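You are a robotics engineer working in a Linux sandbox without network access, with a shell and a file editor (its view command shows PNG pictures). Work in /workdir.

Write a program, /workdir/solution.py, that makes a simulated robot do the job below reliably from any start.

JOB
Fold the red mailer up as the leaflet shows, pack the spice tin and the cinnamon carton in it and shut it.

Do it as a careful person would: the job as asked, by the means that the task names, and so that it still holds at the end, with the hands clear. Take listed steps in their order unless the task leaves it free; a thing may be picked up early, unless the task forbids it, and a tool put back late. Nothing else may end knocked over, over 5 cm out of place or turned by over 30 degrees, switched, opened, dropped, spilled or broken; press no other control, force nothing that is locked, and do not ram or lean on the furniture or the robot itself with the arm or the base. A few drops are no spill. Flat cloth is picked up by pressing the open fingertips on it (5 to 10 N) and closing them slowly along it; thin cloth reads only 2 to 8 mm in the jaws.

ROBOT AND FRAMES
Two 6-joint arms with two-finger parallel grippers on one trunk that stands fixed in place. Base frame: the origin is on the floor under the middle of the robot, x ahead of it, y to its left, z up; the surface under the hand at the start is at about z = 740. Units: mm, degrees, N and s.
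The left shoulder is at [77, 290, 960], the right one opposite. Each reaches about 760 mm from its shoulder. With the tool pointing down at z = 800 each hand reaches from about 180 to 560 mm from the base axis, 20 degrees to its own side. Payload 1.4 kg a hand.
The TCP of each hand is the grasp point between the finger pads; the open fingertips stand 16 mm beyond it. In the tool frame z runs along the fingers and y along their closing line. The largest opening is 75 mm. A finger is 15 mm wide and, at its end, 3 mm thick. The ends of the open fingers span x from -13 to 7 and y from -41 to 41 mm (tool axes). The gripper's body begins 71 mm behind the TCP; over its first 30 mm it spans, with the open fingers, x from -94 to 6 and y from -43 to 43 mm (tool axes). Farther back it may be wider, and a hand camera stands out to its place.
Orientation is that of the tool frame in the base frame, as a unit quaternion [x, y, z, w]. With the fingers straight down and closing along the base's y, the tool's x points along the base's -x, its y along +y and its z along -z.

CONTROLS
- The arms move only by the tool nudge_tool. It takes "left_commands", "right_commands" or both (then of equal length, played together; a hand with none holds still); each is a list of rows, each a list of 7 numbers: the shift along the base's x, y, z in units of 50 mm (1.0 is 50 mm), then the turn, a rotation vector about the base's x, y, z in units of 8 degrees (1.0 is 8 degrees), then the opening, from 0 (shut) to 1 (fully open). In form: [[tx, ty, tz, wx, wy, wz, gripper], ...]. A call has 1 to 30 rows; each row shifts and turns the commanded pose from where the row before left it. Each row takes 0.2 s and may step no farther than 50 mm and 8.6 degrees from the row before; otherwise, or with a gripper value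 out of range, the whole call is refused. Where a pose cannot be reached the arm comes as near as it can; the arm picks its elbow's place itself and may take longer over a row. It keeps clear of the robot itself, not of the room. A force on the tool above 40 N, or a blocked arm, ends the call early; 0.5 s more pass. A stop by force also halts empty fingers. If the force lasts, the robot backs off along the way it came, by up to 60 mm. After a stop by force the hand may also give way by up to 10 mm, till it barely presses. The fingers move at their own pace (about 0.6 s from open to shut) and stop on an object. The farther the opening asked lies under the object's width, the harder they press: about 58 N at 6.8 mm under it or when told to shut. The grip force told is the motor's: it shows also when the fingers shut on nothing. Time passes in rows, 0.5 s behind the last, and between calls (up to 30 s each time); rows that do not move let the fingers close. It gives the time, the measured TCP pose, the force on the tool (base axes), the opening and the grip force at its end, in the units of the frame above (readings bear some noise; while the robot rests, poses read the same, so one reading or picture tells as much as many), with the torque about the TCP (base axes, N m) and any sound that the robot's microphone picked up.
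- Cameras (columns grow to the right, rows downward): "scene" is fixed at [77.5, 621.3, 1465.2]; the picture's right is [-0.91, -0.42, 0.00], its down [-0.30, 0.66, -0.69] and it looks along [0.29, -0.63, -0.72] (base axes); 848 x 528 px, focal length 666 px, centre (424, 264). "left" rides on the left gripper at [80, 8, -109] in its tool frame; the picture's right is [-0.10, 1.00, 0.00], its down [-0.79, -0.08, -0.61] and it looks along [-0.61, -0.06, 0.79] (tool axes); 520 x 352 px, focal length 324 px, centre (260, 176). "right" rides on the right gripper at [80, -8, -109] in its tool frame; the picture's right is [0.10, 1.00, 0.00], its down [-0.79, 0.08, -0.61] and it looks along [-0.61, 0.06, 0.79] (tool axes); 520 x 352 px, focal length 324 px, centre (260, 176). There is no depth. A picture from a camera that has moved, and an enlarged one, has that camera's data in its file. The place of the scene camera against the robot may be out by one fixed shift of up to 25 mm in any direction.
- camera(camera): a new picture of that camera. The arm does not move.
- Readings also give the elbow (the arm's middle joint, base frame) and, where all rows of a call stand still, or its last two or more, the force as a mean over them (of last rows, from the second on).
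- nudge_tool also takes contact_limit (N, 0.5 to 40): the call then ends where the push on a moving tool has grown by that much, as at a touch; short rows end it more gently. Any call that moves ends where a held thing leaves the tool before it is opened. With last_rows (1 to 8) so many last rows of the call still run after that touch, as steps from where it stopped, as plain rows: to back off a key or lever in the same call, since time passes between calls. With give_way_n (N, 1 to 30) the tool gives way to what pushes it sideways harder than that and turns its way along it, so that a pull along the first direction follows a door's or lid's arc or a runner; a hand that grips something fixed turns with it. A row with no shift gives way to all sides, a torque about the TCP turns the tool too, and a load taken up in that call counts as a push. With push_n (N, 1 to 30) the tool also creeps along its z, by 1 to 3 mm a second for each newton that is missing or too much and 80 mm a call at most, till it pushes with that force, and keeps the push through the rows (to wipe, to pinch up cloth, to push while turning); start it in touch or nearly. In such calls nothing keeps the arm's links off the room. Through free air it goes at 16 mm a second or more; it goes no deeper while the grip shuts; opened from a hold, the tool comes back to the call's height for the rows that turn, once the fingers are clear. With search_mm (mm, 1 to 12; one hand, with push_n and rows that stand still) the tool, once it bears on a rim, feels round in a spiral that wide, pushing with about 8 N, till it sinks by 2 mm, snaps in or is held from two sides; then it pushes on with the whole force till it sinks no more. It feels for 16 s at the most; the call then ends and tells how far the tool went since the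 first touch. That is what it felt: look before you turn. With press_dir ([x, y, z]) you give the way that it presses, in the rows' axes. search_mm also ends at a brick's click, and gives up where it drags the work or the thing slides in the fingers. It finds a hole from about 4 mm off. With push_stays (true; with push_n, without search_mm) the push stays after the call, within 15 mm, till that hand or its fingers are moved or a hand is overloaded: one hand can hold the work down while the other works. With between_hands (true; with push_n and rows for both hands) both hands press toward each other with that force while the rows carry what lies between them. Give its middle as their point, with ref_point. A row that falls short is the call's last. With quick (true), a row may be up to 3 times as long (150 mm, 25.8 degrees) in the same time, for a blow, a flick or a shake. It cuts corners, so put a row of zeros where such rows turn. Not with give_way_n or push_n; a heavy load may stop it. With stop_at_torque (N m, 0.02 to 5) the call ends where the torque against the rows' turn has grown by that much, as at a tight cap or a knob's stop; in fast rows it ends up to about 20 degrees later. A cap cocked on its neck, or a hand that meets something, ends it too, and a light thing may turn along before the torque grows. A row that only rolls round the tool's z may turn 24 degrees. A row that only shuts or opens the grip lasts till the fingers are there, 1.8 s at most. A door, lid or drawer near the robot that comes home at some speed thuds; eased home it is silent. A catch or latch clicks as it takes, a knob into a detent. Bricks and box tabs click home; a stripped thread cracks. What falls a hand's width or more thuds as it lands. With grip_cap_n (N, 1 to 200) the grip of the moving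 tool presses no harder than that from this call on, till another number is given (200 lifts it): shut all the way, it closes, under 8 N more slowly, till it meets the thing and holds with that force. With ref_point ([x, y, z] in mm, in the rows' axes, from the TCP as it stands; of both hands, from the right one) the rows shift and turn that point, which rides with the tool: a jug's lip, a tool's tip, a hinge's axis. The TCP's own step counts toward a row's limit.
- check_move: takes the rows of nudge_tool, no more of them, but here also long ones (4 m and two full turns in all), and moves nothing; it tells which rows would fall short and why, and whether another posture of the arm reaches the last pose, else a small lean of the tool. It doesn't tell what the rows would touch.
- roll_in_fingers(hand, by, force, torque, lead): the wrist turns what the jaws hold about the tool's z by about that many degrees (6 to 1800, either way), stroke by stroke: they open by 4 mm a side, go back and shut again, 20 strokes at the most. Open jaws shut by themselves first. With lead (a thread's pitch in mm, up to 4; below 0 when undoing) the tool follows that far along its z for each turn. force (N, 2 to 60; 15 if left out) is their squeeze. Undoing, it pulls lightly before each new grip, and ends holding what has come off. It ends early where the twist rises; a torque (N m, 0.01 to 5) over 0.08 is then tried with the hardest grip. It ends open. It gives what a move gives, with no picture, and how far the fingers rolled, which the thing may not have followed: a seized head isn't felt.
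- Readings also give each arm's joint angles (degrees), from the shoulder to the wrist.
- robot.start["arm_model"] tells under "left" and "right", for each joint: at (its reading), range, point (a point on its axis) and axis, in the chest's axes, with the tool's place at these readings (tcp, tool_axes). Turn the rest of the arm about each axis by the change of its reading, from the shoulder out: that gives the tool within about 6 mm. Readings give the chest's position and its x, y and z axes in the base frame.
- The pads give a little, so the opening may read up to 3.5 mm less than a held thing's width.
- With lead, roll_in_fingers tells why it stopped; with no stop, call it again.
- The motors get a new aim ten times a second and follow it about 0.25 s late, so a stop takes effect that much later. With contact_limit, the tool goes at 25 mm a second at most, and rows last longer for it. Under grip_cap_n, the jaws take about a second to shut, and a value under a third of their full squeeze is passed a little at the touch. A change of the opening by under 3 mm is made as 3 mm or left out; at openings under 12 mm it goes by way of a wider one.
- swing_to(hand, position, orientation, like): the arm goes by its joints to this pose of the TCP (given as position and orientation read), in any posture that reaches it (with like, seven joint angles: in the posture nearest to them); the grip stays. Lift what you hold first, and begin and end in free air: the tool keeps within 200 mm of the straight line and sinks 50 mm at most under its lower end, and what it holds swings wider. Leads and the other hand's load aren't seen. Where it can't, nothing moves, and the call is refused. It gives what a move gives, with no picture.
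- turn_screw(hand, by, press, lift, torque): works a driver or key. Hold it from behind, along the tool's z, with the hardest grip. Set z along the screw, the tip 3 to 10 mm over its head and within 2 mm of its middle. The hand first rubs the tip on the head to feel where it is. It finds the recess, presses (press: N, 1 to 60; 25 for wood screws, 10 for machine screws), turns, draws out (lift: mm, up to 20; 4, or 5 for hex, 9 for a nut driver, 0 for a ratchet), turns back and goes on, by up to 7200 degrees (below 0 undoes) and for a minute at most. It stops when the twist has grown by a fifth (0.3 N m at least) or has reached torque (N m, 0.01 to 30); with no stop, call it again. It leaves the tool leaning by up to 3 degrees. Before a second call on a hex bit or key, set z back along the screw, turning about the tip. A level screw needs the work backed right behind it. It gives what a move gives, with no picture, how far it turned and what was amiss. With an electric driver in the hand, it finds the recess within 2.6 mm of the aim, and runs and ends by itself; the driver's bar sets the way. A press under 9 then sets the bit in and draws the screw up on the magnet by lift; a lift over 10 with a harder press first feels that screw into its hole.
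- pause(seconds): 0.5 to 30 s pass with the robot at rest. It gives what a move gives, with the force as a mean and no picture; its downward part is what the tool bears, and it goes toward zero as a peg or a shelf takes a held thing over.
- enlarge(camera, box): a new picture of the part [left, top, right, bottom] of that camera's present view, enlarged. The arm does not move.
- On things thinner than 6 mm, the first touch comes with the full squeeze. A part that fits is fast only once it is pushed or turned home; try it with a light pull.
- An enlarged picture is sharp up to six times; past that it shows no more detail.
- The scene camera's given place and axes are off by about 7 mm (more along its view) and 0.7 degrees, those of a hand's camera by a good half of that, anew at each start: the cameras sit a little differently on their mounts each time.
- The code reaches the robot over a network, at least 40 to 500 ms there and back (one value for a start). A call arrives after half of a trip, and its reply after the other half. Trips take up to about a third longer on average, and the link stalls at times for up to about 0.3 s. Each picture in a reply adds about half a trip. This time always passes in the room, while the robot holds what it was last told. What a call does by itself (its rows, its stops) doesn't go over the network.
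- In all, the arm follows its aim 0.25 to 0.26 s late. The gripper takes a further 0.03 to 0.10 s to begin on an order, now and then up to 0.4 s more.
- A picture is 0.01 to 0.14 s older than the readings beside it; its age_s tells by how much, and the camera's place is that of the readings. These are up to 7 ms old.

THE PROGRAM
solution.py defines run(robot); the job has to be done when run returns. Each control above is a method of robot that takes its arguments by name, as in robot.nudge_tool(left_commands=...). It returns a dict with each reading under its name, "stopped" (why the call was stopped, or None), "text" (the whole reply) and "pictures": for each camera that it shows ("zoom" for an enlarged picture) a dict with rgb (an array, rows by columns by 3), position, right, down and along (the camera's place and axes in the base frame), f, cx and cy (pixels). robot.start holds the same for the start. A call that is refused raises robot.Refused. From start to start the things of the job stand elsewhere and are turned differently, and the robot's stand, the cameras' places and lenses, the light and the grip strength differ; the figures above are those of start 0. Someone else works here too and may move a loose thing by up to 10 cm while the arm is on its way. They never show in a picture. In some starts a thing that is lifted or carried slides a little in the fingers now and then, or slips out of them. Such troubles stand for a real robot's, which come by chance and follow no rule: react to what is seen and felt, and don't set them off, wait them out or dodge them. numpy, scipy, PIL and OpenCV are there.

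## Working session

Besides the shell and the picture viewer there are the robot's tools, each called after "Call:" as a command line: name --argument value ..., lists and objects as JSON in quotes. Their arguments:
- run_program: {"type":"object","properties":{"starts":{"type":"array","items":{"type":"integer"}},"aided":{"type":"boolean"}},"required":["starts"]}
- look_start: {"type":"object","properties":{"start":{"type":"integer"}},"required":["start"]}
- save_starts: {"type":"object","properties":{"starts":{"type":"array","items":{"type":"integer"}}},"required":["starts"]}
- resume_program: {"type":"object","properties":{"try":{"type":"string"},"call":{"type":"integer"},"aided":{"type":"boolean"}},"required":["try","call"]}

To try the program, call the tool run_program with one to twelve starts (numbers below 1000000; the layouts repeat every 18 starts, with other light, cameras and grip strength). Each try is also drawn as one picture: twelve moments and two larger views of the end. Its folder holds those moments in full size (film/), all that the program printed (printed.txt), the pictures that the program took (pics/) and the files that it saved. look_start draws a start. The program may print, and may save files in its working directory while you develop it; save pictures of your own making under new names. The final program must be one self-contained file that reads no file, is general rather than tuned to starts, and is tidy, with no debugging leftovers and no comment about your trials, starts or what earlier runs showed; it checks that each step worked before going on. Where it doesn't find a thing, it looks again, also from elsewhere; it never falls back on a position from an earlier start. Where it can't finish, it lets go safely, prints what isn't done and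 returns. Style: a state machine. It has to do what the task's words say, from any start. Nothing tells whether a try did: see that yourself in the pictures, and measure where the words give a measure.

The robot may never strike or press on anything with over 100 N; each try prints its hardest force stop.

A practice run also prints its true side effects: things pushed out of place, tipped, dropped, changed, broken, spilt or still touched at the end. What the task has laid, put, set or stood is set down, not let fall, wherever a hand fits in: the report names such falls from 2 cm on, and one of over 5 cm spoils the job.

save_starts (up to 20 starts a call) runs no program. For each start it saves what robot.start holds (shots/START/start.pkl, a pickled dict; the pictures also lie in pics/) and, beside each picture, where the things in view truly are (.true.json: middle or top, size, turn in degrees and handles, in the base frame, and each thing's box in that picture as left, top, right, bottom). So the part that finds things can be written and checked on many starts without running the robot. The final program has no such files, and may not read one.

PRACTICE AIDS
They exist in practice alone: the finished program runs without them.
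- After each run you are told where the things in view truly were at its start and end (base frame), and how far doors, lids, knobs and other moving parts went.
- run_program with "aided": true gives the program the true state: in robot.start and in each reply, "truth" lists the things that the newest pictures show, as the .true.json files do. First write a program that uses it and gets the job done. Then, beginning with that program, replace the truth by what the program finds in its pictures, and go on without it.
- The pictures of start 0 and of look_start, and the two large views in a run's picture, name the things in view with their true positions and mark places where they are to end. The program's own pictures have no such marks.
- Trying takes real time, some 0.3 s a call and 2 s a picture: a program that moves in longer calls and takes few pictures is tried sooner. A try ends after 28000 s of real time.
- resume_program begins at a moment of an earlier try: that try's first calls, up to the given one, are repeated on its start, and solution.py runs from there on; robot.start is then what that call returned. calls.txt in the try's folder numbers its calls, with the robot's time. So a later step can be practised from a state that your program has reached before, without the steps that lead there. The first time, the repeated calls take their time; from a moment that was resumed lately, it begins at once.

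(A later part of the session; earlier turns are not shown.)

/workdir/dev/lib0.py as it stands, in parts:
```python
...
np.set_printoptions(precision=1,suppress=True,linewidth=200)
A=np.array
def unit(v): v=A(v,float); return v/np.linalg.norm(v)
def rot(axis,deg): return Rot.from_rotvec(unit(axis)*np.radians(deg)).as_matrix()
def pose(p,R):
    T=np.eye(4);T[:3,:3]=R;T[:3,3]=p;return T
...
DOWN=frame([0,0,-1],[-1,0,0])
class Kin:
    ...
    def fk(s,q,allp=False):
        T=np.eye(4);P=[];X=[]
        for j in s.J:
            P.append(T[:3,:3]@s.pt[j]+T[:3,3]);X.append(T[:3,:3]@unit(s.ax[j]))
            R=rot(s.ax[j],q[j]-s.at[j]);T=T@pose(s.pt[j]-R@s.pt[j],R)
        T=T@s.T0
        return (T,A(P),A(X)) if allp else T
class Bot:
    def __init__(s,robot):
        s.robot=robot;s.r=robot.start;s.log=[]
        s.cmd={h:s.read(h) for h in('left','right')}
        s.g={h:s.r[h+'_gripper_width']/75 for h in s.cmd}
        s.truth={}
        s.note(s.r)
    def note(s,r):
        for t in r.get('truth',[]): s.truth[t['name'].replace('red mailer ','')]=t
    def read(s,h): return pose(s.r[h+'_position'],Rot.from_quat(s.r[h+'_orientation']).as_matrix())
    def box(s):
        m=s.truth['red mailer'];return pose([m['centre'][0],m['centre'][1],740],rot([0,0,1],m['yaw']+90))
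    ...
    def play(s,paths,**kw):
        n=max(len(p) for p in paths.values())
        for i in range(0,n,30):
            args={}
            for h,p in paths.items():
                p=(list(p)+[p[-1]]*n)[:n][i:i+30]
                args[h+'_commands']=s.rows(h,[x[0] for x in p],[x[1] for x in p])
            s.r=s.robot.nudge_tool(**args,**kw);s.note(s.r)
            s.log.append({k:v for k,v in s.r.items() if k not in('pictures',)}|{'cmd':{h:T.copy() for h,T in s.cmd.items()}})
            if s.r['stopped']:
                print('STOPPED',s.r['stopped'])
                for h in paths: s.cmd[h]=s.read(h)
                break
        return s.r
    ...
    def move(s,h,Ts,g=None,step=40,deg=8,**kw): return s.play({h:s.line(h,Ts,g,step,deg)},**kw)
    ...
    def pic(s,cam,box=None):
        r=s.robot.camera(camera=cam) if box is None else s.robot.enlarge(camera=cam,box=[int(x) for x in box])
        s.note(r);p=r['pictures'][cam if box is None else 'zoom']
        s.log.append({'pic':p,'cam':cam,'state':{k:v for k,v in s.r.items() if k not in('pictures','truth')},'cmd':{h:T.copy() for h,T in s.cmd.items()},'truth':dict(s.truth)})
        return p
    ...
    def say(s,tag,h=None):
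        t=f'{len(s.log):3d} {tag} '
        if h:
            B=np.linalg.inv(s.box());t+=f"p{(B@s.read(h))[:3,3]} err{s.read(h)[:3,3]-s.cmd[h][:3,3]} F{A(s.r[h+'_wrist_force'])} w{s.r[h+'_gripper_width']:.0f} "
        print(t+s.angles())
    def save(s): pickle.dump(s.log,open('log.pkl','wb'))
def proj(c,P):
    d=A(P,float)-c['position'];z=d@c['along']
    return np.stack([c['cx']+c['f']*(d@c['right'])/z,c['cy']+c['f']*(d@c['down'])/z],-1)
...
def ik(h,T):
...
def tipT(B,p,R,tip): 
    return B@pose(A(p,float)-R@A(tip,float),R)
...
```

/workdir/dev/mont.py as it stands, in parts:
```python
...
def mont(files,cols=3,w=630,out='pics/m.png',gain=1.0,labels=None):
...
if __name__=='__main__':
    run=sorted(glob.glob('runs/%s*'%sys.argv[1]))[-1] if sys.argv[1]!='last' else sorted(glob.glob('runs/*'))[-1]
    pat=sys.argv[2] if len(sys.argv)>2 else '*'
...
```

View /workdir/pics/m.png

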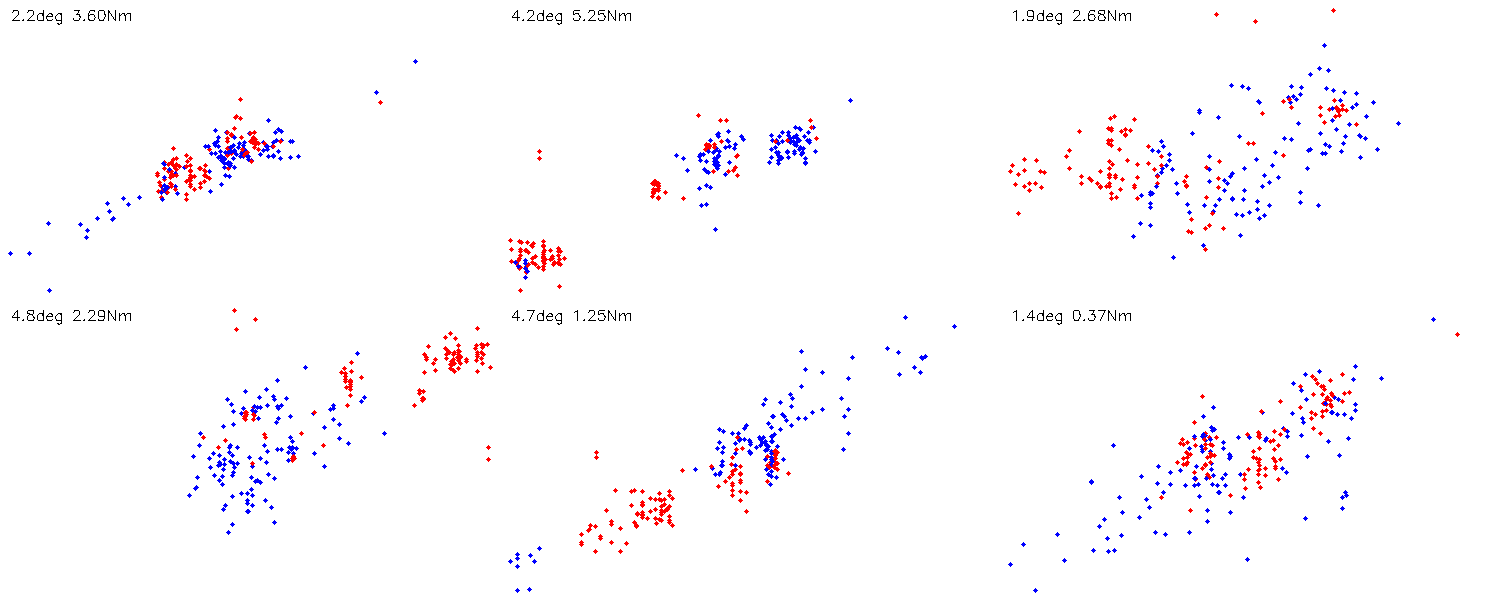

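```bash
cd /workdir; cat > dev/a3.py <<'EOF'
exec(open('dev/lib0.py').read())
import glob
st=pickle.load(open('shots/4/start.pkl','rb'))
K={h:Kin(st['arm_model'][h]) for h in('left','right')}
np.set_printoptions(precision=2)
last={}
for f in sorted(glob.glob('runs/0[01]*/log.pkl'))[1:]:
    for x in pickle.load(open(f,'rb')):
        if 'pic' in x or x['stopped']: continue
        for h in K:
            q=A(x[h+'_joint angles']);T,P,X=K[h].fk(q,True)
            qc=ik(h,x['cmd'][h])[0];qm=ik(h,pose(x[h+'_position'],Rot.from_quat(x[h+'_orientation']).as_matrix()))[0]
            dq=qm-qc
            if abs(dq).max()<3 or (h in last and np.allclose(last[h],qc)): continue
            last[h]=qc
            tip=(T@[0,37.5*(x[h+'_gripper_width']>50),16,1])[:3]
            J=np.cross(X,tip-P)/1000
            F=np.linalg.solve(J[:3],80*np.radians(dq[:3]))
            J6=np.c_[np.cross(X,T[:3,3]-P)/1000,X]
            w=np.linalg.solve(J6,A([80,80,80,10,10,10])*np.radians(dq))
            print(f[5:8],h[0],'dq',dq,'F123',F.round(1),'tau456',J[3:]@F,'rep',x[h+'_wrist_force'],x[h+'_ft_torque'],'w',w.round(1))
EOF
python3 dev/a3.py
```

```text
006 r dq [-0.64 -3.42 -1.69  4.58 -1.57 -0.42] F123 [ 1.  -1.6 10.4] tau456 [ 0.07 -0.49  0.1 ] rep [-6.0, -6.0, 12.9] [-0.03, -0.03, -0.01] w [ 4.4 -0.7 12.1 -0.9  1.1  0.7]
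006 l dq [-1.99  0.34 -0.14  0.5   3.04 -0.94] F123 [ 0.6  8.4 -2.5] tau456 [-0.39  1.6  -0.45] rep [1.8, 7.7, 0.2] [0.14, 0.06, -0.02] w [ 1.7  8.8 -0.9 -0.8  0.6 -0.3]
006 l dq [-1.48  0.82 -0.06 -0.05  4.   -0.86] F123 [ 1.5  6.1 -5.1] tau456 [-0.62  1.39 -0.43] rep [4.0, 5.9, -3.1] [0.0, 0.03, 0.01] w [ 2.9  6.7 -3.1 -0.5  0.8 -0.4]
007 l dq [-1.27 -0.81  0.62  1.12  3.43 -1.3 ] F123 [-3.7  5.9  6.8] tau456 [ 1.4   0.97 -0.15] rep [-4.5, 6.1, 3.8] [0.09, -0.01, -0.09] w [-6.6  6.   3.  -0.3 -1.6  0.3]
007 l dq [-1.29  0.89  0.65 -0.26  3.35 -1.45] F123 [-0.3  5.6 -3.4] tau456 [ 0.11  1.02 -0.29] rep [-0.1, 4.4, -2.2] [0.03, -0.05, -0.09] w [-0.7  5.5 -3.9 -0.5 -0.2  0. ]
007 l dq [-1.1   0.76  0.75 -0.36  3.38 -1.37] F123 [-1.   4.9 -2.4] tau456 [ 0.33  0.87 -0.23] rep [0.3, 4.3, -1.6] [0.05, -0.1, -0.04] w [-1.9  4.9 -3.6 -0.4 -0.5  0.1]
007 l dq [-1.14  1.03  0.33 -0.25  3.33 -0.88] F123 [ 1.   5.2 -5.4] tau456 [-0.51  0.55 -0.22] rep [0.7, 4.1, -2.4] [0.07, -0.03, -0.06] w [ 2.1  4.6 -3.9 -0.   0.6  0.1]
007 l dq [-1.    1.04  0.48 -0.52  3.22 -0.77] F123 [ 0.4  4.6 -5. ] tau456 [-0.35  0.45 -0.18] rep [0.8, 3.9, -1.1] [0.11, -0.01, -0.03] w [ 1.   4.2 -4.2  0.   0.3  0.1]
008 r dq [-0.67 -4.2  -0.24  3.59 -2.42  0.45] F123 [-9.4 -8.5 17.9] tau456 [ 2.94 -1.37  0.18] rep [-5.5, -4.6, 10.4] [0.01, 0.09, 0.05] w [-23.4  -9.8  13.    1.2  -4.9  -3.2]
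008 l dq [ 1.5  -0.54  0.59  2.16 -4.12  1.11] F123 [-7.6 -0.9  4.9] tau456 [ 1.03 -0.93  0.29] rep [-9.9, 1.0, 4.3] [0.01, -0.13, -0.04] w [-8.   0.8  2.9 -0.7 -0.7 -0.3]
008 l dq [ 1.14  1.75  0.66  0.3  -4.29  0.8 ] F123 [-3.2 -3.4 -8.3] tau456 [-0.4  -1.21  0.23] rep [-3.9, -2.0, -5.3] [0.03, 0.02, -0.03] w [-2.6 -4.3 -6.8  0.7  0.1  0.1]
009 l dq [-0.77 -4.12 -0.74  2.31 -4.21  0.32] F123 [-5.8  5.8 17.4] tau456 [ 1.1  -1.48  0.19] rep [-4.4, 4.7, 12.9] [0.01, 0.01, -0.06] w [-8.2  5.  15.6  0.2 -1.3  0.8]
009 r dq [ 1.18 -1.6   0.27  4.84 -2.62  1.25] F123 [-7.2 -0.7  9.8] tau456 [ 1.29 -0.44  0.26] rep [-6.4, -1.3, 7.1] [-0.09, 0.11, -0.07] w [-7.7 -1.7  8.4  0.5 -0.3  0.1]
010 r dq [-0.79 -3.8  -0.54  4.01 -2.56 -0.06] F123 [-5.  -6.4 15.9] tau456 [ 1.83 -1.13  0.18] rep [-4.2, -4.2, 10.9] [0.0, 0.07, 0.05] w [-9.7 -6.5 13.3  0.3 -2.  -1.1]
```

```bash
cd /workdir; sed -n 58,62p runs/007*/calls.txt; cat > dev/mk.py <<'EOF'
"""mk.py file1 file2 ... [--resume RUN CALL]: builds solution.py"""
import sys,glob,pickle,numpy as np
a=sys.argv[1:];res=None
if '--resume' in a:
    i=a.index('--resume');run=sorted(glob.glob('runs/%s*'%a[i+1]))[-1];n=int(a[i+2]);a=a[:i]
    L=pickle.load(open(run+'/log.pkl','rb'))
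    x=L[n-1];tr={}
    for y in L[:n]:
        t=y.get('truth',[])
        for k in (t.values() if isinstance(t,dict) else t): tr[k['name'].replace('red mailer ','')]=k
    st=x.get('state',x)
    res=dict(cmd={h:T.tolist() for h,T in x['cmd'].items()},g=x.get('g') or {h:st[h+'_gripper_width']/75 for h in x['cmd']},truth=tr,n=n,run=run,state={k:v for k,v in st.items() if k not in('cmd','truth','text')})
    print(run,n,st['time_s'])
open('solution.py','w').write('RESUME=%r\n'%res+'\n'.join(open('dev/'+f).read() for f in a))
EOF
python3 - <<'EOF'
s=open('/workdir/dev/lib0.py').read()
s=s.replace("""s.robot=robot;s.r=robot.start;s.log=[]
""","""s.robot=robot;s.r=robot.start;s.log=[]
        if RESUME: s.r={**RESUME['state'],**s.r}
""").replace("""        s.note(s.r)
    def note""","""        if RESUME:
            s.cmd={h:A(T) for h,T in RESUME['cmd'].items()};s.g=dict(RESUME['g']);s.truth=RESUME['truth']
            s.log=[{'pic':None}]*(RESUME['n']-1)+[{**s.r,'cmd':dict(s.cmd),'g':dict(s.g),'truth':dict(s.truth)}]
        s.note(s.r)
    def wait(s,t):
        s.r=s.robot.pause(seconds=t);s.note(s.r);s.log.append({**s.r,'cmd':dict(s.cmd),'g':dict(s.g)})
    def note""").replace("'cmd':{h:T.copy() for h,T in s.cmd.items()}","'cmd':{h:T.copy() for h,T in s.cmd.items()},'g':dict(s.g)")
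s=s.replace("A=np.array\n","A=np.array\nRESUME=globals().get('RESUME')\n")
open('/workdir/dev/lib0.py','w').write(s)
EOF
cat > dev/e5.py <<'EOF'
def run(robot):
  b=Bot(robot);B=b.box()
  try:
    tl=[-3,37.5,16];h='left'
    R=lambda el: rot([1,0,0],el-90)@DOWN
    arc=lambda a,r=58: tipT(B,[0,98+r*np.cos(np.radians(a)),r*np.sin(np.radians(a))],R(np.clip(a,35,105)),tl)
    b.move(h,[tipT(B,[0,185,45],R(35),tl),arc(30)],step=10);b.say('30',h)
    for amax in(30,45,60,90,120,150):
        for a in range(30,amax+1,30 if amax!=45 else 15):
            b.move(h,[arc(x) for x in (a-20,a-10,a)] if a>45 else arc(a),g=1 if a<100 else 0.4,step=10);b.say(f'arc {a}',h)
        if amax>=120: b.pic('right')
        b.move(h,[arc(a) for a in range(amax,14,-15)],g=1,step=20);b.say(f'off',h)
    b.move(h,[tipT(B,[0,250,80],R(45),tl)],g=1,step=20);b.say(f'off',h)
    b.wait(10);b.say('wait')
    b.pic(h)
  finally: b.save()
EOF
python3 dev/mk.py lib0.py e5.py --resume 007 61
```

```text
58 70.5 s nudge_tool
59 72.9 s nudge_tool
60 74.5 s nudge_tool
61 76.1 s nudge_tool
62 76.2 s camera
runs/007_start4 61 76.1
```

Call:
resume_program --try "007_start4" --call 61 --aided true

```text
start 4: the program crashed; ended at 112 s after 23 calls; force stops 0; side effects: parcel is still touched; parcel left side is still touched; picture: runs/011_start4/film.png
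truly, at the start (base frame, mm): red mailer middle [432.0, 31.0, 741.0], turned -79.0 degrees; spice tin middle [591.0, 270.0, 750.0], turned 146.0 degrees; red mailer inside top [436.0, 32.0, 743.0], turned -79.0 degrees; cinnamon carton middle [561.0, -371.0, 750.0], turned 145.0 degrees; red mailer left inner wall middle [394.0, 229.0, 741.0], turned to 0.0 degrees (shut 90.0, open 0.0); red mailer left wall top middle [401.0, 195.0, 741.0], turned to 0.0 degrees (shut 90.0, open 0.0); red mailer left outer wall middle [407.0, 159.0, 741.0], turned to -0.0 degrees (shut 90.0, open 0.0); red mailer right inner wall middle [471.0, -168.0, 741.0], turned to 0.0 degrees (shut 90.0, open 0.0); red mailer left front ear middle [321.0, 133.0, 741.0], turned to -0.0 degrees (shut 90.0, open 0.0)
truly, at the end (base frame, mm): red mailer middle [433.0, 32.0, 741.0], turned -79.0 degrees; spice tin middle [591.0, 270.0, 750.0], turned 146.0 degrees; red mailer inside top [437.0, 33.0, 743.0], turned -79.0 degrees; cinnamon carton middle [561.0, -371.0, 750.0], turned 145.0 degrees; red mailer left wall top middle [420.0, 98.0, 802.0], turned to 1.3 degrees (shut 90.0, open 0.0); red mailer left inner wall middle [424.0, 81.0, 833.0], turned to 1.2 degrees (shut 90.0, open 0.0); red mailer left outer wall middle [417.0, 114.0, 771.0], turned to 117.2 degrees (shut 90.0, open 0.0); red mailer front wall middle [343.0, 15.0, 742.0], turned to 0.0 degrees (shut 90.0, open 0.0); red mailer back wall middle [523.0, 49.0, 741.0], turned to 0.0 degrees (shut 90.0, open 0.0); red mailer right outer wall middle [457.0, -97.0, 742.0], turned to 0.0 degrees (shut 90.0, open 0.0); red mailer right front ear middle [367.0, -104.0, 742.0], turned to 0.0 degrees (shut 90.0, open 0.0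); red mailer left front ear middle [322.0, 134.0, 742.0], turned to 0.0 degrees (shut 90.0, open 0.0); red mailer left back ear middle [499.0, 168.0, 742.0], turned to 0.0 degrees (shut 90.0, open 0.0); red mailer right back ear middle [544.0, -70.0, 742.0], turned to 0.0 degrees (shut 90.0, open 0.0); red mailer right inner wall middle [471.0, -167.0, 742.0], turned to -0.0 degrees (shut 90.0, open 0.0); red mailer lid middle [611.0, 66.0, 741.0], turned to -0.0 degrees (shut 90.0, open 0.0)
truly, parts that move: red mailer left inner wall turns from 90 (shut) to 0 (open) degrees: 0 at the start, -1.3 to 3.8 on the way, 1.2 at the end; red mailer left wall top turns from 90 (shut) to 0 (open) degrees: 0 at the start, -1.1 to 4.8 on the way, 1.3 at the end; red mailer left outer wall turns from 90 (shut) to 0 (open) degrees: -0 at the start, -0 to 117.2 on the way, 117.2 at the end; red mailer right inner wall turns from 90 (shut) to 0 (open) degrees: 0 at the start, 0 to 0 on the way, -0 at the end; red mailer left front ear turns from 90 (shut) to 0 (open) degrees: -0 at the start, -0 to -0 on the way, 0 at the end; red mailer right front ear turns from 90 (shut) to 0 (open) degrees: -0 at the start, -0 to -0 on the way, 0 at the end; red mailer right wall top turns from 90 (shut) to 0 (open) degrees: 0 at the start, 0 to 0 on the way, -0 at the end; red mailer right outer wall turns from 90 (shut) to 0 (open) degrees: -0 at the start, -0 to -0 on the way, 0 at the end
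-79 t0] LOW=25 LWT=2 LIW=1
 71 arc 30 p[ -3.6 142.7  61.6] err[-1.2  2.7 -7.3] F[ 1.2  0.7 -2.5] w75 [433 32 741 -79 t0] LOW=27 LWT=2 LIW=1
 72 arc 60 p[ -6.2 111.4  73.8] err[-4.8  8.1 -9. ] F[-2.3  1.8 -1. ] w75 [433 32 741 -79 t0] LOW=50 LWT=4 LIW=3
 73 arc 90 p[-5.8 68.3 75.4] err[-4.2  7.1  1.4] F[-5.   3.6 -1. ] w75 [433 32 741 -79 t0] LOW=84 LWT=3 LIW=1
 74 off p[ -2.1 145.9  55. ] err[0.8 0.4 0.1] F[-2.7 -0.4  2.8] w75 [433 32 741 -79 t0] LOW=35 LWT=1 LIW=1
 75 arc 30 p[ -3.1 141.8  61. ] err[-0.5  1.9 -7.9] F[ 1.2  0.5 -2.3] w75 [433 32 741 -79 t0] LOW=36 LWT=1 LIW=1
 76 arc 60 p[ -5.2 108.   77.4] err[-3.2  4.9 -5.4] F[-2.7  2.7  0.6] w75 [433 32 741 -79 t0] LOW=56 LWT=3 LIW=2
 77 arc 90 p[-3.8 67.7 75.1] err[-2.1  6.9  1.1] F[-4.8  3.5  0.6] w75 [433 32 741 -79 t0] LOW=85 LWT=2 LIW=1
 78 arc 120 p[-3.6 57.9 68.9] err[-6.2 28.6 12.9] F[-6.   4.9  0.5] w30 [433 32 741 -79 t0] LOW=115 LWT=-1 LIW=-1
 80 off p[ -5.3 166.2  64. ] err[-6.2 19.7  9.1] F[-3.1 -2.   1.1] w75 [433 32 741 -79 t0] LOW=55 LWT=1 LIW=1
 81 arc 30 p[ -3.6 163.3  72.2] err[-5.1 22.9  3.3] F[ 0.3  1.  -1.3] w75 [433 32 741 -79 t0] LOW=55 LWT=1 LIW=1
 82 arc 60 p[ -4.6 125.1  86. ] err[-5.9 21.8  3.2] F[-2.6  2.  -0.5] w75 [433 32 741 -79 t0] LOW=55 LWT=1 LIW=1
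 83 arc 90 p[-1.1 84.  86. ] err[-2.6 23.4 12. ] F[-6.1  3.3  1.4] w75 [433 32 741 -79 t0] LOW=75 LWT=2 LIW=1
 84 arc 120 p[-1.4 52.6 74.1] err[-3.  23.9 18.1] F[-5.1  4.   1.6] w30 [433 32 741 -79 t0] LOW=117 LWT=1 LIW=1
Traceback (most recent call last):
  File "solution.py", line 143, in run
    b.move(h,[arc(x) for x in (a-20,a-10,a)] if a>45 else arc(a),g=1 if a<100 else 0.4,step=10);b.say(f'arc {a}',h)
    ~~~~~~^^^^^^^^^^^^^^^^^^^^^^^^^^^^^^^^^^^^^^^^^^^^^^^^^^^^^^^^^^^^^^^^^^^^^^^^^^^^^^^^^^^^^
  File "solution.py", line 80, in move
    def move(s,h,Ts,g=None,step=40,deg=8,**kw): return s.play({h:s.line(h,Ts,g,step,deg)},**kw)
                                                       ~~~~~~^^^^^^^^^^^^^^^^^^^^^^^^^^^^^^^^^^
  File "solution.py", line 116, in _play
    if m<0: raise RuntimeError(f'unreachable {h} {T[:3,3]} {q} {m}')
            ^^^^^^^^^^^^^^^^^^^^^^^^^^^^^^^^^^^^^^^^^^^^^^^^^^^^^^^^
RuntimeError: unreachable left [427.5  44.4 783. ] [ 34.6  72.6  36.3  82.  100.4  46.6] -0.6565774540863458
```

```bash
cd /workdir; cat runs/011*/printed.txt | head -14; python3 dev/mont.py last '' : 4 420
```

```text
 62 30 p[ -0.8 144.3  66.6] err[ 1.3  4.8 -2.3] F[-1.7  3.3  1.5] w75 [433 32 741 -79 t0] LOW=28 LWT=4 LIW=3
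 63 arc 30 p[ -0.8 144.2  66.6] err[ 1.3  4.7 -2.3] F[-0.9  2.4  1.5] w75 [433 32 741 -79 t0] LOW=28 LWT=4 LIW=3
 64 off p[ -4.  146.5  52.5] err[-1.2  0.6 -2.4] F[-1.1 -0.7  0.6] w75 [433 32 741 -79 t0] LOW=22 LWT=4 LIW=4
 65 arc 30 p[ -4.6 142.1  59. ] err[-2.   1.9 -9.9] F[ 3.4  2.8 -4.2] w75 [433 32 741 -79 t0] LOW=24 LWT=5 LIW=4
 66 arc 45 p[ -5.6 129.6  67.5] err[ -3.6   5.2 -11.3] F[-0.8  1.4 -2.1] w75 [433 32 741 -79 t0] LOW=35 LWT=4 LIW=3
 67 off p[ -3.7 145.   54.5] err[-0.6 -0.8 -0.4] F[-0.6 -0.1  4.1] w75 [433 32 741 -79 t0] LOW=24 LWT=3 LIW=2
 68 arc 30 p[ -4.8 142.8  59.9] err[-2.4  2.6 -9. ] F[ 2.5  1.4 -2.4] w75 [433 32 741 -79 t0] LOW=25 LWT=3 LIW=3
 69 arc 60 p[ -6.2 112.   73.3] err[-5.   8.7 -9.5] F[-0.7  1.3 -0.3] w75 [433 32 741 -79 t0] LOW=49 LWT=5 LIW=3
 70 off p[ -2.9 145.2  55. ] err[ 0.1 -0.4  0.1] F[-1.6 -0.9  2.2] w75 [433 32 741 -79 t0] LOW=25 LWT=2 LIW=1
 71 arc 30 p[ -3.6 142.7  61.6] err[-1.2  2.7 -7.3] F[ 1.2  0.7 -2.5] w75 [433 32 741 -79 t0] LOW=27 LWT=2 LIW=1
 72 arc 60 p[ -6.2 111.4  73.8] err[-4.8  8.1 -9. ] F[-2.3  1.8 -1. ] w75 [433 32 741 -79 t0] LOW=50 LWT=4 LIW=3
 73 arc 90 p[-5.8 68.3 75.4] err[-4.2  7.1  1.4] F[-5.   3.6 -1. ] w75 [433 32 741 -79 t0] LOW=84 LWT=3 LIW=1
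 74 off p[ -2.1 145.9  55. ] err[0.8 0.4 0.1] F[-2.7 -0.4  2.8] w75 [433 32 741 -79 t0] LOW=35 LWT=1 LIW=1
 75 arc 30 p[ -3.1 141.8  61. ] err[-0.5  1.9 -7.9] F[ 1.2  0.5 -2.3] w75 [433 32 741 -79 t0] LOW=36 LWT=1 LIW=1
runs/011_start4 1
```

View /workdir/pics/m.png

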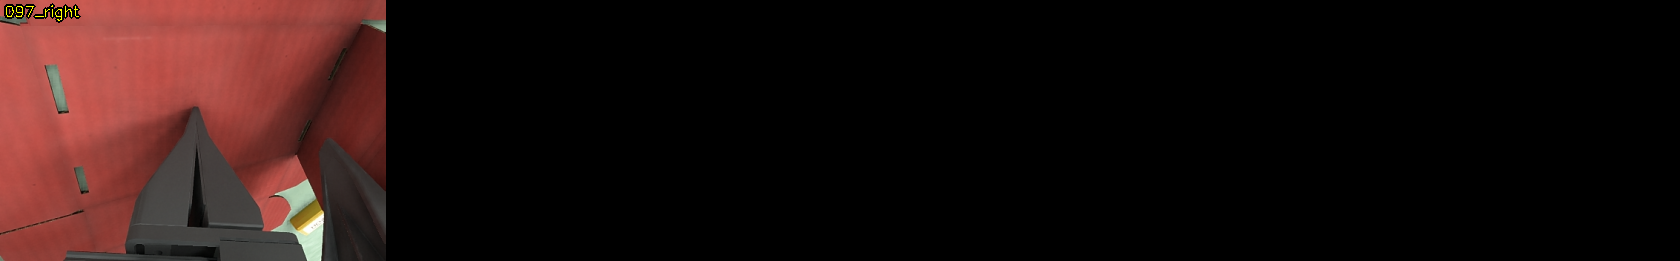

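```bash
cd /workdir; python3 - <<'EOF'
import pickle,glob
L=pickle.load(open(glob.glob('runs/011*/log.pkl')[0],'rb'))
base=set(L[62].keys())
for i,x in enumerate(L):
    if 'pic' in x: continue
    ex={k:v for k,v in x.items() if k not in base and 'mean' not in k}
    if ex and i>60: print(i+1,ex)
print(L[77]['text'])
L=pickle.load(open(glob.glob('runs/004*/log.pkl')[0],'rb'))
print(L[10]['text'][:200], [k for k in L[10] if k not in base])
EOF
```

```text
78 {'left hand out of reach, approached as far as the arm can': 'row 3 (row 3: the arm would meet the other arm; short by 6.0 mm and 2.0 degrees)'}
time_s: 101.2
left_position: [418.4, 88.1, 808.9]
left_orientation: [-0.095, 0.991, 0.092, -0.013]
left_wrist_force: [-6.0, 4.9, 0.5]
left_ft_torque: [-0.02, -0.03, -0.01]
left_gripper_width: 30.1
left_finger_force: 0.7
left_joint angles: [29.8, 55.1, 0.0, 63.8, 68.5, 97.7, 41.2]
left_elbow: [265.0, 183.0, 1110.9]
left hand out of reach, approached as far as the arm can: row 3 (row 3: the arm would meet the other arm; short by 6.0 mm and 2.0 degrees)
right_position: [430.7, 7.9, 756.4]
right_orientation: [-0.09, 0.977, 0.194, -0.02]
right_wrist_force: [-2.3, -4.4, 10.7]
right_ft_torque: [0.07, 0.09, 0.02]
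right_gripper_width: 0.0
right_finger_force: 46.0
right_joint angles: [30.7, 62.4, 0.0, 64.5, 45.2, 68.8, 21.7]
right_elbow: [278.0, -170.1, 1082.1]
left joints allow a turn about the tool's z of: [0.0, -70.0]
chest position: [-0.2, 0.0, 960.1]
chest axes: [[1.0, 0.0, 0.0002], [0.0, 1.0, 0.0], [-0.0002, 0.0, 1.0]]
time_s: 5.0
left_position: [367.5, 92.8, 972.9]
left_orientation: [0.001, 0.999, 0.001, -0.038]
left_wrist_force: [-4.3, 2.1, -2.0]
left_ft_torque: [0.0, 0.0, 0.02]
left_gripper_width: 75.0
left_finge ['left hand out of reach, approached as far as the arm can']
```

```bash
cd /workdir; python3 - <<'EOF'
s=open('/workdir/dev/lib0.py').read()
s=s.replace("""            if s.r['stopped']:
""","""            for k,v in s.r.items():
                if 'reach' in k: print('SHORT',k[:5],v)
            if s.r['stopped']:
""")
open('/workdir/dev/lib0.py','w').write(s)
EOF
cat > dev/e5.py <<'EOF'
def run(robot):
  b=Bot(robot);B=b.box()
  try:
    tl=[-3,37.5,16];h='left'
    R=lambda el: rot([1,0,0],el-90)@DOWN
    arc=lambda a,r=58: tipT(B,[0,98+r*np.cos(np.radians(a)),r*np.sin(np.radians(a))],R(np.clip(a,35,85)),tl)
    b.move(h,[tipT(B,[0,185,45],R(35),tl),arc(30),arc(60),arc(90),arc(100)],step=20);b.say('100',h)
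    b.move(h,[arc(60),arc(30)],step=25);b.say('off',h)
    t=[0,0,16]
    arc=lambda a,r=42: tipT(B,[0,98+r*np.cos(np.radians(a)),r*np.sin(np.radians(a))],R(35),t)
    b.move(h,[tipT(B,[0,260,110],R(35),tl)],step=40)
    b.move(h,[tipT(B,[0,260,30],R(35),t)],g=0,step=40);b.say('free',h)
    for amax,w in((120,0),(120,8),(150,0),(185,0)):
        b.move(h,[arc(a) for a in range(30,amax+1,15)]+[arc(amax)],step=40);b.say(f'arc {amax}',h)
        if w: b.wait(w);b.say('held',h)
        if amax>180: b.pic('right')
        b.move(h,[arc(a,50) for a in range(amax,29,-20)]+[tipT(B,[0,190,25],R(35),t)],step=40);b.say(f'off',h)
    b.wait(8);b.say('wait')
  finally: b.save()
EOF
python3 dev/mk.py lib0.py e5.py --resume 007 61
```

```text
runs/007_start4 61 76.1
```

Call:
resume_program --try "007_start4" --call 61 --aided true

```text
start 4: the program ran to its end; ended at 122 s after 15 calls; force stops 0; side effects: parcel is still touched; picture: runs/012_start4/film.png
truly, at the start (base frame, mm): red mailer middle [432.0, 31.0, 741.0], turned -79.0 degrees; spice tin middle [591.0, 270.0, 750.0], turned 146.0 degrees; red mailer inside top [436.0, 32.0, 743.0], turned -79.0 degrees; cinnamon carton middle [561.0, -371.0, 750.0], turned 145.0 degrees; red mailer left inner wall middle [394.0, 229.0, 741.0], turned to 0.0 degrees (shut 90.0, open 0.0); red mailer left wall top middle [401.0, 195.0, 741.0], turned to 0.0 degrees (shut 90.0, open 0.0); red mailer left outer wall middle [407.0, 159.0, 741.0], turned to -0.0 degrees (shut 90.0, open 0.0); red mailer right inner wall middle [471.0, -168.0, 741.0], turned to 0.0 degrees (shut 90.0, open 0.0); red mailer left front ear middle [321.0, 133.0, 741.0], turned to -0.0 degrees (shut 90.0, open 0.0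)
truly, at the end (base frame, mm): red mailer middle [435.0, 30.0, 741.0], turned -80.0 degrees; spice tin middle [591.0, 270.0, 750.0], turned 146.0 degrees; red mailer inside top [439.0, 31.0, 743.0], turned -80.0 degrees; cinnamon carton middle [561.0, -371.0, 750.0], turned 145.0 degrees; red mailer front wall middle [345.0, 14.0, 741.0], turned to 0.0 degrees (shut 90.0, open 0.0); red mailer left wall top middle [415.0, 142.0, 808.0], turned to 0.2 degrees (shut 90.0, open 0.0); red mailer left outer wall middle [416.0, 134.0, 773.0], turned to 76.8 degrees (shut 90.0, open 0.0); red mailer back wall middle [525.0, 46.0, 741.0], turned to 0.0 degrees (shut 90.0, open 0.0); red mailer right outer wall middle [458.0, -99.0, 742.0], turned to 0.1 degrees (shut 90.0, open 0.0); red mailer left inner wall middle [413.0, 150.0, 843.0], turned to 0.0 degrees (shut 90.0, open 0.0); red mailer left front ear middle [325.0, 134.0, 742.0], turned to 0.0 degrees (shut 90.0, open 0.0); red mailer right front ear middle [367.0, -105.0, 742.0], turned to 0.0 degrees (shut 90.0, open 0.0); red mailer left back ear middle [502.0, 165.0, 742.0], turned to 0.0 degrees (shut 90.0, open 0.0); red mailer right back ear middle [545.0, -73.0, 742.0], turned to 0.0 degrees (shut 90.0, open 0.0); red mailer right wall top middle [464.0, -134.0, 742.0], turned to -0.0 degrees (shut 90.0, open 0.0); red mailer right inner wall middle [470.0, -169.0, 742.0], turned to -0.0 degrees (shut 90.0, open 0.0)
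truly, parts that move: red mailer left inner wall turns from 90 (shut) to 0 (open) degrees: 0 at the start, -1.3 to 3.5 on the way, 0 at the end; red mailer left wall top turns from 90 (shut) to 0 (open) degrees: 0 at the start, -1.6 to 4 on the way, 0.2 at the end; red mailer left outer wall turns from 90 (shut) to 0 (open) degrees: -0 at the start, -0 to 141.7 on the way, 76.8 at the end; red mailer right inner wall turns from 90 (shut) to 0 (open) degrees: 0 at the start, 0 to 0 on the way, -0 at the end; red mailer left front ear turns from 90 (shut) to 0 (open) degrees: -0 at the start, -0 to -0 on the way, 0 at the end; red mailer front wall turns from 90 (shut) to 0 (open) degrees: 0 at the start, 0 to 0.1 on the way, 0 at the end; red mailer back wall turns from 90 (shut) to 0 (open) degrees: 0 at the start, 0 to 0 on the way, 0 at the end; red mailer right outer wall turns from 90 (shut) to 0 (open) degrees: 0 at the start, 0 to 0.2 on the way, 0.1 at the end
 62 100 p[-7.4 63.8 77.6] err[-6.5  9.8  1.3] F[-5.3  5.   2.1] w75 [433 31 741 -79 t0] LOW=89 LWT=-2 LIW=-1
 63 off p[ -2.6 138.7  70.1] err[ 0.6 -2.   1.2] F[ 2.1  0.  -0.1] w75 [433 31 741 -79 t0] LOW=41 LWT=1 LIW=1
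 65 free p[ -0.9 269.1  39.8] err[-0.1 -4.1  0.6] F[-2.7 -2.9  2.8] w0 [433 32 741 -79 t0] LOW=41 LWT=1 LIW=1
 66 arc 120 p[-0.5 93.5 47.1] err[1.5 2.5 1.5] F[-0.8  2.3  2.8] w0 [434 31 741 -80 t0] LOW=112
 67 off p[ -4.8 203.2  33.1] err[-0.2 -1.1 -1.1] F[-1.3 -2.   0.4] w0 [434 31 741 -80 t0] LOW=54
 68 arc 120 p[-2.4 95.3 45.6] err[-0.7  3.9  0. ] F[-2.2  2.4  2.6] w0 [434 31 741 -80 t0] LOW=111
 69 held p[-2.2 94.9 45.6] err[-0.5  3.6  0. ] F[-2.5  2.6  2. ] w0 [434 31 741 -80 t0] LOW=112
 70 off p[ -4.3 203.6  33.8] err[ 0.2 -0.6 -0.4] F[-3.  -3.3  2.7] w0 [434 31 741 -80 t0] LOW=63
 71 arc 150 p[-2.  79.  34.9] err[-0.4  3.1  4.7] F[-1.7  2.8  3.2] w0 [434 31 741 -80 t0] LOW=139
 72 off p[ -2.5 203.8  32.3] err[ 1.9 -0.1 -1.9] F[-3.5 -2.1  2.7] w0 [434 31 741 -80 t0] LOW=70
 73 arc 185 p[-0.4 75.9 31.4] err[ 0.6  5.7 25.9] F[-6.4 10.7 12.9] w0 [434 31 741 -80 t0] LOW=142
 75 off p[ -5.1 206.   32.9] err[-0.   0.6 -1.3] F[-2.9 -2.1  1.7] w0 [435 30 741 -80 t0] LOW=77
 76 wait [435 30 741 -80 t0] LOW=77
```

```bash
cd /workdir; cat runs/012*/printed.txt | head -4
```

```text
 62 100 p[-7.4 63.8 77.6] err[-6.5  9.8  1.3] F[-5.3  5.   2.1] w75 [433 31 741 -79 t0] LOW=89 LWT=-2 LIW=-1
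 63 off p[ -2.6 138.7  70.1] err[ 0.6 -2.   1.2] F[ 2.1  0.  -0.1] w75 [433 31 741 -79 t0] LOW=41 LWT=1 LIW=1
 65 free p[ -0.9 269.1  39.8] err[-0.1 -4.1  0.6] F[-2.7 -2.9  2.8] w0 [433 32 741 -79 t0] LOW=41 LWT=1 LIW=1
 66 arc 120 p[-0.5 93.5 47.1] err[1.5 2.5 1.5] F[-0.8  2.3  2.8] w0 [434 31 741 -80 t0] LOW=112
```

```bash
cd /workdir; python3 - <<'EOF'
s=open('/workdir/dev/e5.py').read()
s=s.replace("((120,0),(120,8),(150,0),(185,0))","((165,4),(165,10),(165,20),(165,30))").replace("if amax>180: b.pic('right')","").replace("b.wait(8);b.say('wait')","")
s=s.replace("[arc(a) for a in range(30,amax+1,15)]","[arc(a) for a in range(45,amax+1,30)]").replace("range(amax,29,-20)]+[tipT(B,[0,190,25],R(35),t)]","range(amax-30,29,-30)]")
open('/workdir/dev/e5.py','w').write(s)
EOF
python3 dev/mk.py lib0.py e5.py --resume 007 61
```

```text
runs/007_start4 61 76.1
```

Call:
resume_program --try "007_start4" --call 61 --aided true

```text
start 4: the program ran to its end; ended at 164 s after 16 calls; force stops 0; side effects: parcel is still touched; picture: runs/013_start4/film.png
truly, at the start (base frame, mm): red mailer middle [432.0, 31.0, 741.0], turned -79.0 degrees; spice tin middle [591.0, 270.0, 750.0], turned 146.0 degrees; red mailer inside top [436.0, 32.0, 743.0], turned -79.0 degrees; cinnamon carton middle [561.0, -371.0, 750.0], turned 145.0 degrees; red mailer left inner wall middle [394.0, 229.0, 741.0], turned to 0.0 degrees (shut 90.0, open 0.0); red mailer left wall top middle [401.0, 195.0, 741.0], turned to 0.0 degrees (shut 90.0, open 0.0); red mailer left outer wall middle [407.0, 159.0, 741.0], turned to -0.0 degrees (shut 90.0, open 0.0); red mailer right inner wall middle [471.0, -168.0, 741.0], turned to 0.0 degrees (shut 90.0, open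 0.0); red mailer left front ear middle [321.0, 133.0, 741.0], turned to -0.0 degrees (shut 90.0, open 0.0)
truly, at the end (base frame, mm): red mailer middle [435.0, 30.0, 741.0], turned -80.0 degrees; spice tin middle [591.0, 270.0, 750.0], turned 146.0 degrees; red mailer inside top [439.0, 31.0, 743.0], turned -80.0 degrees; cinnamon carton middle [561.0, -371.0, 750.0], turned 145.0 degrees; red mailer left wall top middle [417.0, 135.0, 810.0], turned to 0.1 degrees (shut 90.0, open 0.0); red mailer left outer wall middle [417.0, 131.0, 774.0], turned to 83.3 degrees (shut 90.0, open 0.0); red mailer left inner wall middle [416.0, 139.0, 845.0], turned to -0.0 degrees (shut 90.0, open 0.0); red mailer front wall middle [345.0, 14.0, 741.0], turned to 0.0 degrees (shut 90.0, open 0.0); red mailer left front ear middle [325.0, 134.0, 742.0], turned to 0.0 degrees (shut 90.0, open 0.0); red mailer back wall middle [525.0, 46.0, 741.0], turned to 0.0 degrees (shut 90.0, open 0.0); red mailer right outer wall middle [458.0, -99.0, 742.0], turned to 0.1 degrees (shut 90.0, open 0.0); red mailer left back ear middle [503.0, 165.0, 742.0], turned to 0.0 degrees (shut 90.0, open 0.0); red mailer right front ear middle [367.0, -105.0, 742.0], turned to 0.0 degrees (shut 90.0, open 0.0); red mailer right back ear middle [545.0, -74.0, 742.0], turned to 0.0 degrees (shut 90.0, open 0.0); red mailer right wall top middle [464.0, -134.0, 742.0], turned to -0.0 degrees (shut 90.0, open 0.0); red mailer right inner wall middle [470.0, -169.0, 742.0], turned to -0.0 degrees (shut 90.0, open 0.0)
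truly, parts that move: red mailer left inner wall turns from 90 (shut) to 0 (open) degrees: 0 at the start, -1.3 to 3.5 on the way, -0 at the end; red mailer left wall top turns from 90 (shut) to 0 (open) degrees: 0 at the start, -1.6 to 4 on the way, 0.1 at the end; red mailer left outer wall turns from 90 (shut) to 0 (open) degrees: -0 at the start, -0 to 141 on the way, 83.3 at the end; red mailer right inner wall turns from 90 (shut) to 0 (open) degrees: 0 at the start, 0 to 0 on the way, -0 at the end; red mailer left front ear turns from 90 (shut) to 0 (open) degrees: -0 at the start, -0 to -0 on the way, 0 at the end; red mailer front wall turns from 90 (shut) to 0 (open) degrees: 0 at the start, 0 to 0.1 on the way, 0 at the end; red mailer back wall turns from 90 (shut) to 0 (open) degrees: 0 at the start, 0 to 0 on the way, 0 at the end; red mailer right outer wall turns from 90 (shut) to 0 (open) degrees: 0 at the start, 0 to 0.2 on the way, 0.1 at the end
 62 100 p[-7.4 63.8 77.6] err[-6.5  9.8  1.3] F[-5.3  5.   2.1] w75 [433 31 741 -79 t0] LOW=89 LWT=-2 LIW=-1
 63 off p[ -2.6 138.7  70.1] err[ 0.6 -2.   1.2] F[ 2.1  0.  -0.1] w75 [433 31 741 -79 t0] LOW=41 LWT=1 LIW=1
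 65 free p[ -0.9 269.1  39.8] err[-0.1 -4.1  0.6] F[-2.7 -2.9  2.8] w0 [433 32 741 -79 t0] LOW=41 LWT=1 LIW=1
 66 arc 165 p[-0.2 78.1 31.9] err[ 0.7  6.7 11.9] F[-5.3  8.2  9.6] w0 [434 31 741 -80 t0] LOW=141
 67 held p[-1.  79.4 31.9] err[ 0.7  6.8 11.9] F[-4.9  6.6  8.6] w0 [435 30 741 -80 t0] LOW=141
 68 off p[ -3.4 146.8  44.8] err[ 1.1 -1.8  0.3] F[-0.9 -1.1  1.6] w0 [435 30 741 -80 t0] LOW=80
 69 arc 165 p[-3.6 78.3 32.5] err[-1.6  5.3 12.5] F[-6.   7.5  8.4] w0 [435 30 741 -80 t0] LOW=141
 70 held p[-3.4 78.4 32.6] err[-1.5  5.4 12.6] F[-5.2  7.5  8.9] w0 [435 30 741 -80 t0] LOW=141
 71 off p[ -4.2 147.3  43.8] err[ 0.2 -1.5 -0.7] F[-3.3 -1.7  2.3] w0 [435 30 741 -80 t0] LOW=83
 72 arc 165 p[-3.1 77.7 33.5] err[-1.   4.8 13.5] F[-5.4  6.7  8.8] w0 [435 30 741 -80 t0] LOW=141
 73 held p[-2.9 77.5 33.4] err[-0.8  4.6 13.4] F[-3.5  6.5  7.5] w0 [435 30 741 -80 t0] LOW=141
 74 off p[ -4.7 146.6  45.7] err[-0.2 -2.2  1.2] F[-2.5 -1.   1.4] w0 [435 30 741 -80 t0] LOW=83
 75 arc 165 p[-3.7 79.  32.1] err[-1.9  6.  12.1] F[-4.9  7.6  8.1] w0 [435 30 741 -80 t0] LOW=141
 76 held p[-3.5 78.9 32.2] err[-1.6  5.9 12.2] F[-4.6  6.6  7.4] w0 [435 30 741 -80 t0] LOW=141
 77 off p[ -3.5 147.1  43.9] err[ 0.9 -1.5 -0.6] F[ 2.3  0.8 -0.2] w0 [435 30 741 -80 t0] LOW=83
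```

```bash
cd /workdir; cat runs/013*/calls.txt | tail -14 | tr '\n' ';'
```

```text
64 83.2 s nudge_tool;65 84.4 s nudge_tool;66 86.8 s nudge_tool;67 91.4 s pause;68 92.7 s nudge_tool;69 94.5 s nudge_tool;70 105.1 s pause;71 106.5 s nudge_tool;72 108.3 s nudge_tool;73 128.9 s pause;74 130.3 s nudge_tool;75 132.1 s nudge_tool;76 162.6 s pause;77 164.0 s nudge_tool;
```

```bash
cd /workdir; cat > dev/model.py <<'EOF'
from scipy.spatial import ConvexHull
# finger sections: z, xmin, xmax, thickness
FSEC=[(16,-4,6,2),(0,-15,6,4),(-14,-25,6,6.5),(-36,-43,6,12),(-52,-63,6,16),(-62,-92,6,19),(-71,-92,6,20)]
def boxpts(x,y,z): return A([[a,b,c] for a in x for b in y for c in z],float)
def cyl(c,r,z,n=12): return A([[c[0]+r*np.cos(t),c[1]+r*np.sin(t),k] for t in np.arange(n)*2*np.pi/n for k in z])
def hand_parts(w,h='left'):
    P=[]
    for sg in(1,-1):
        for a,b in zip(FSEC,FSEC[1:]):
            P.append(np.vstack([boxpts(s[1:3],[sg*w/2,sg*(w/2+s[3])],[s[0]]) for s in(a,b)]))
    P.append(boxpts([-94,6],[-43,43],[-71,-101]))
    P.append(cyl([-44,0],30,[-101,-195]))
    cy=8 if h=='left' else -8
    P.append(boxpts([70,98],[cy-12,cy+12],[-103,-131]))
    P.append(boxpts([-20,80],[cy-7,cy+7],[-114,-126]))
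    return P
def draw_parts(im,parts,pr,col,th=1):
    for p in parts:
        q=pr(p).astype(np.float32);cv2.polylines(im,[cv2.convexHull(q).astype(np.int32)],1,col,th,cv2.LINE_AA)
EOF
cat > dev/a4.py <<'EOF'
for f in('lib0','geo0','model'): exec(open(f'dev/{f}.py').read())
import sys;sys.path.insert(0,'dev');from mont import mont
L=[x for x in pickle.load(open('runs/007_start4/log.pkl','rb')) if 'pic' in x]
ims=[]
for x in L[:12:2]:
    c=x['pic'];st=x['state'];T=pose(st['left_position'],Rot.from_quat(st['left_orientation']).as_matrix())
    T=pose([0,-1,4],np.eye(3))@T
    im=cv2.resize(np.clip(c['rgb'][...,::-1]*1.8,0,255).astype(np.uint8),None,fx=1.5,fy=1.5)
    draw_parts(im,hand_parts(st['left_gripper_width']),lambda p:1.5*proj(c,p@T[:3,:3].T+T[:3,3]),(0,0,255))
    ims.append(im)
mont(ims,3,640)
EOF
python3 dev/a4.py
```

```text
(no output)
```

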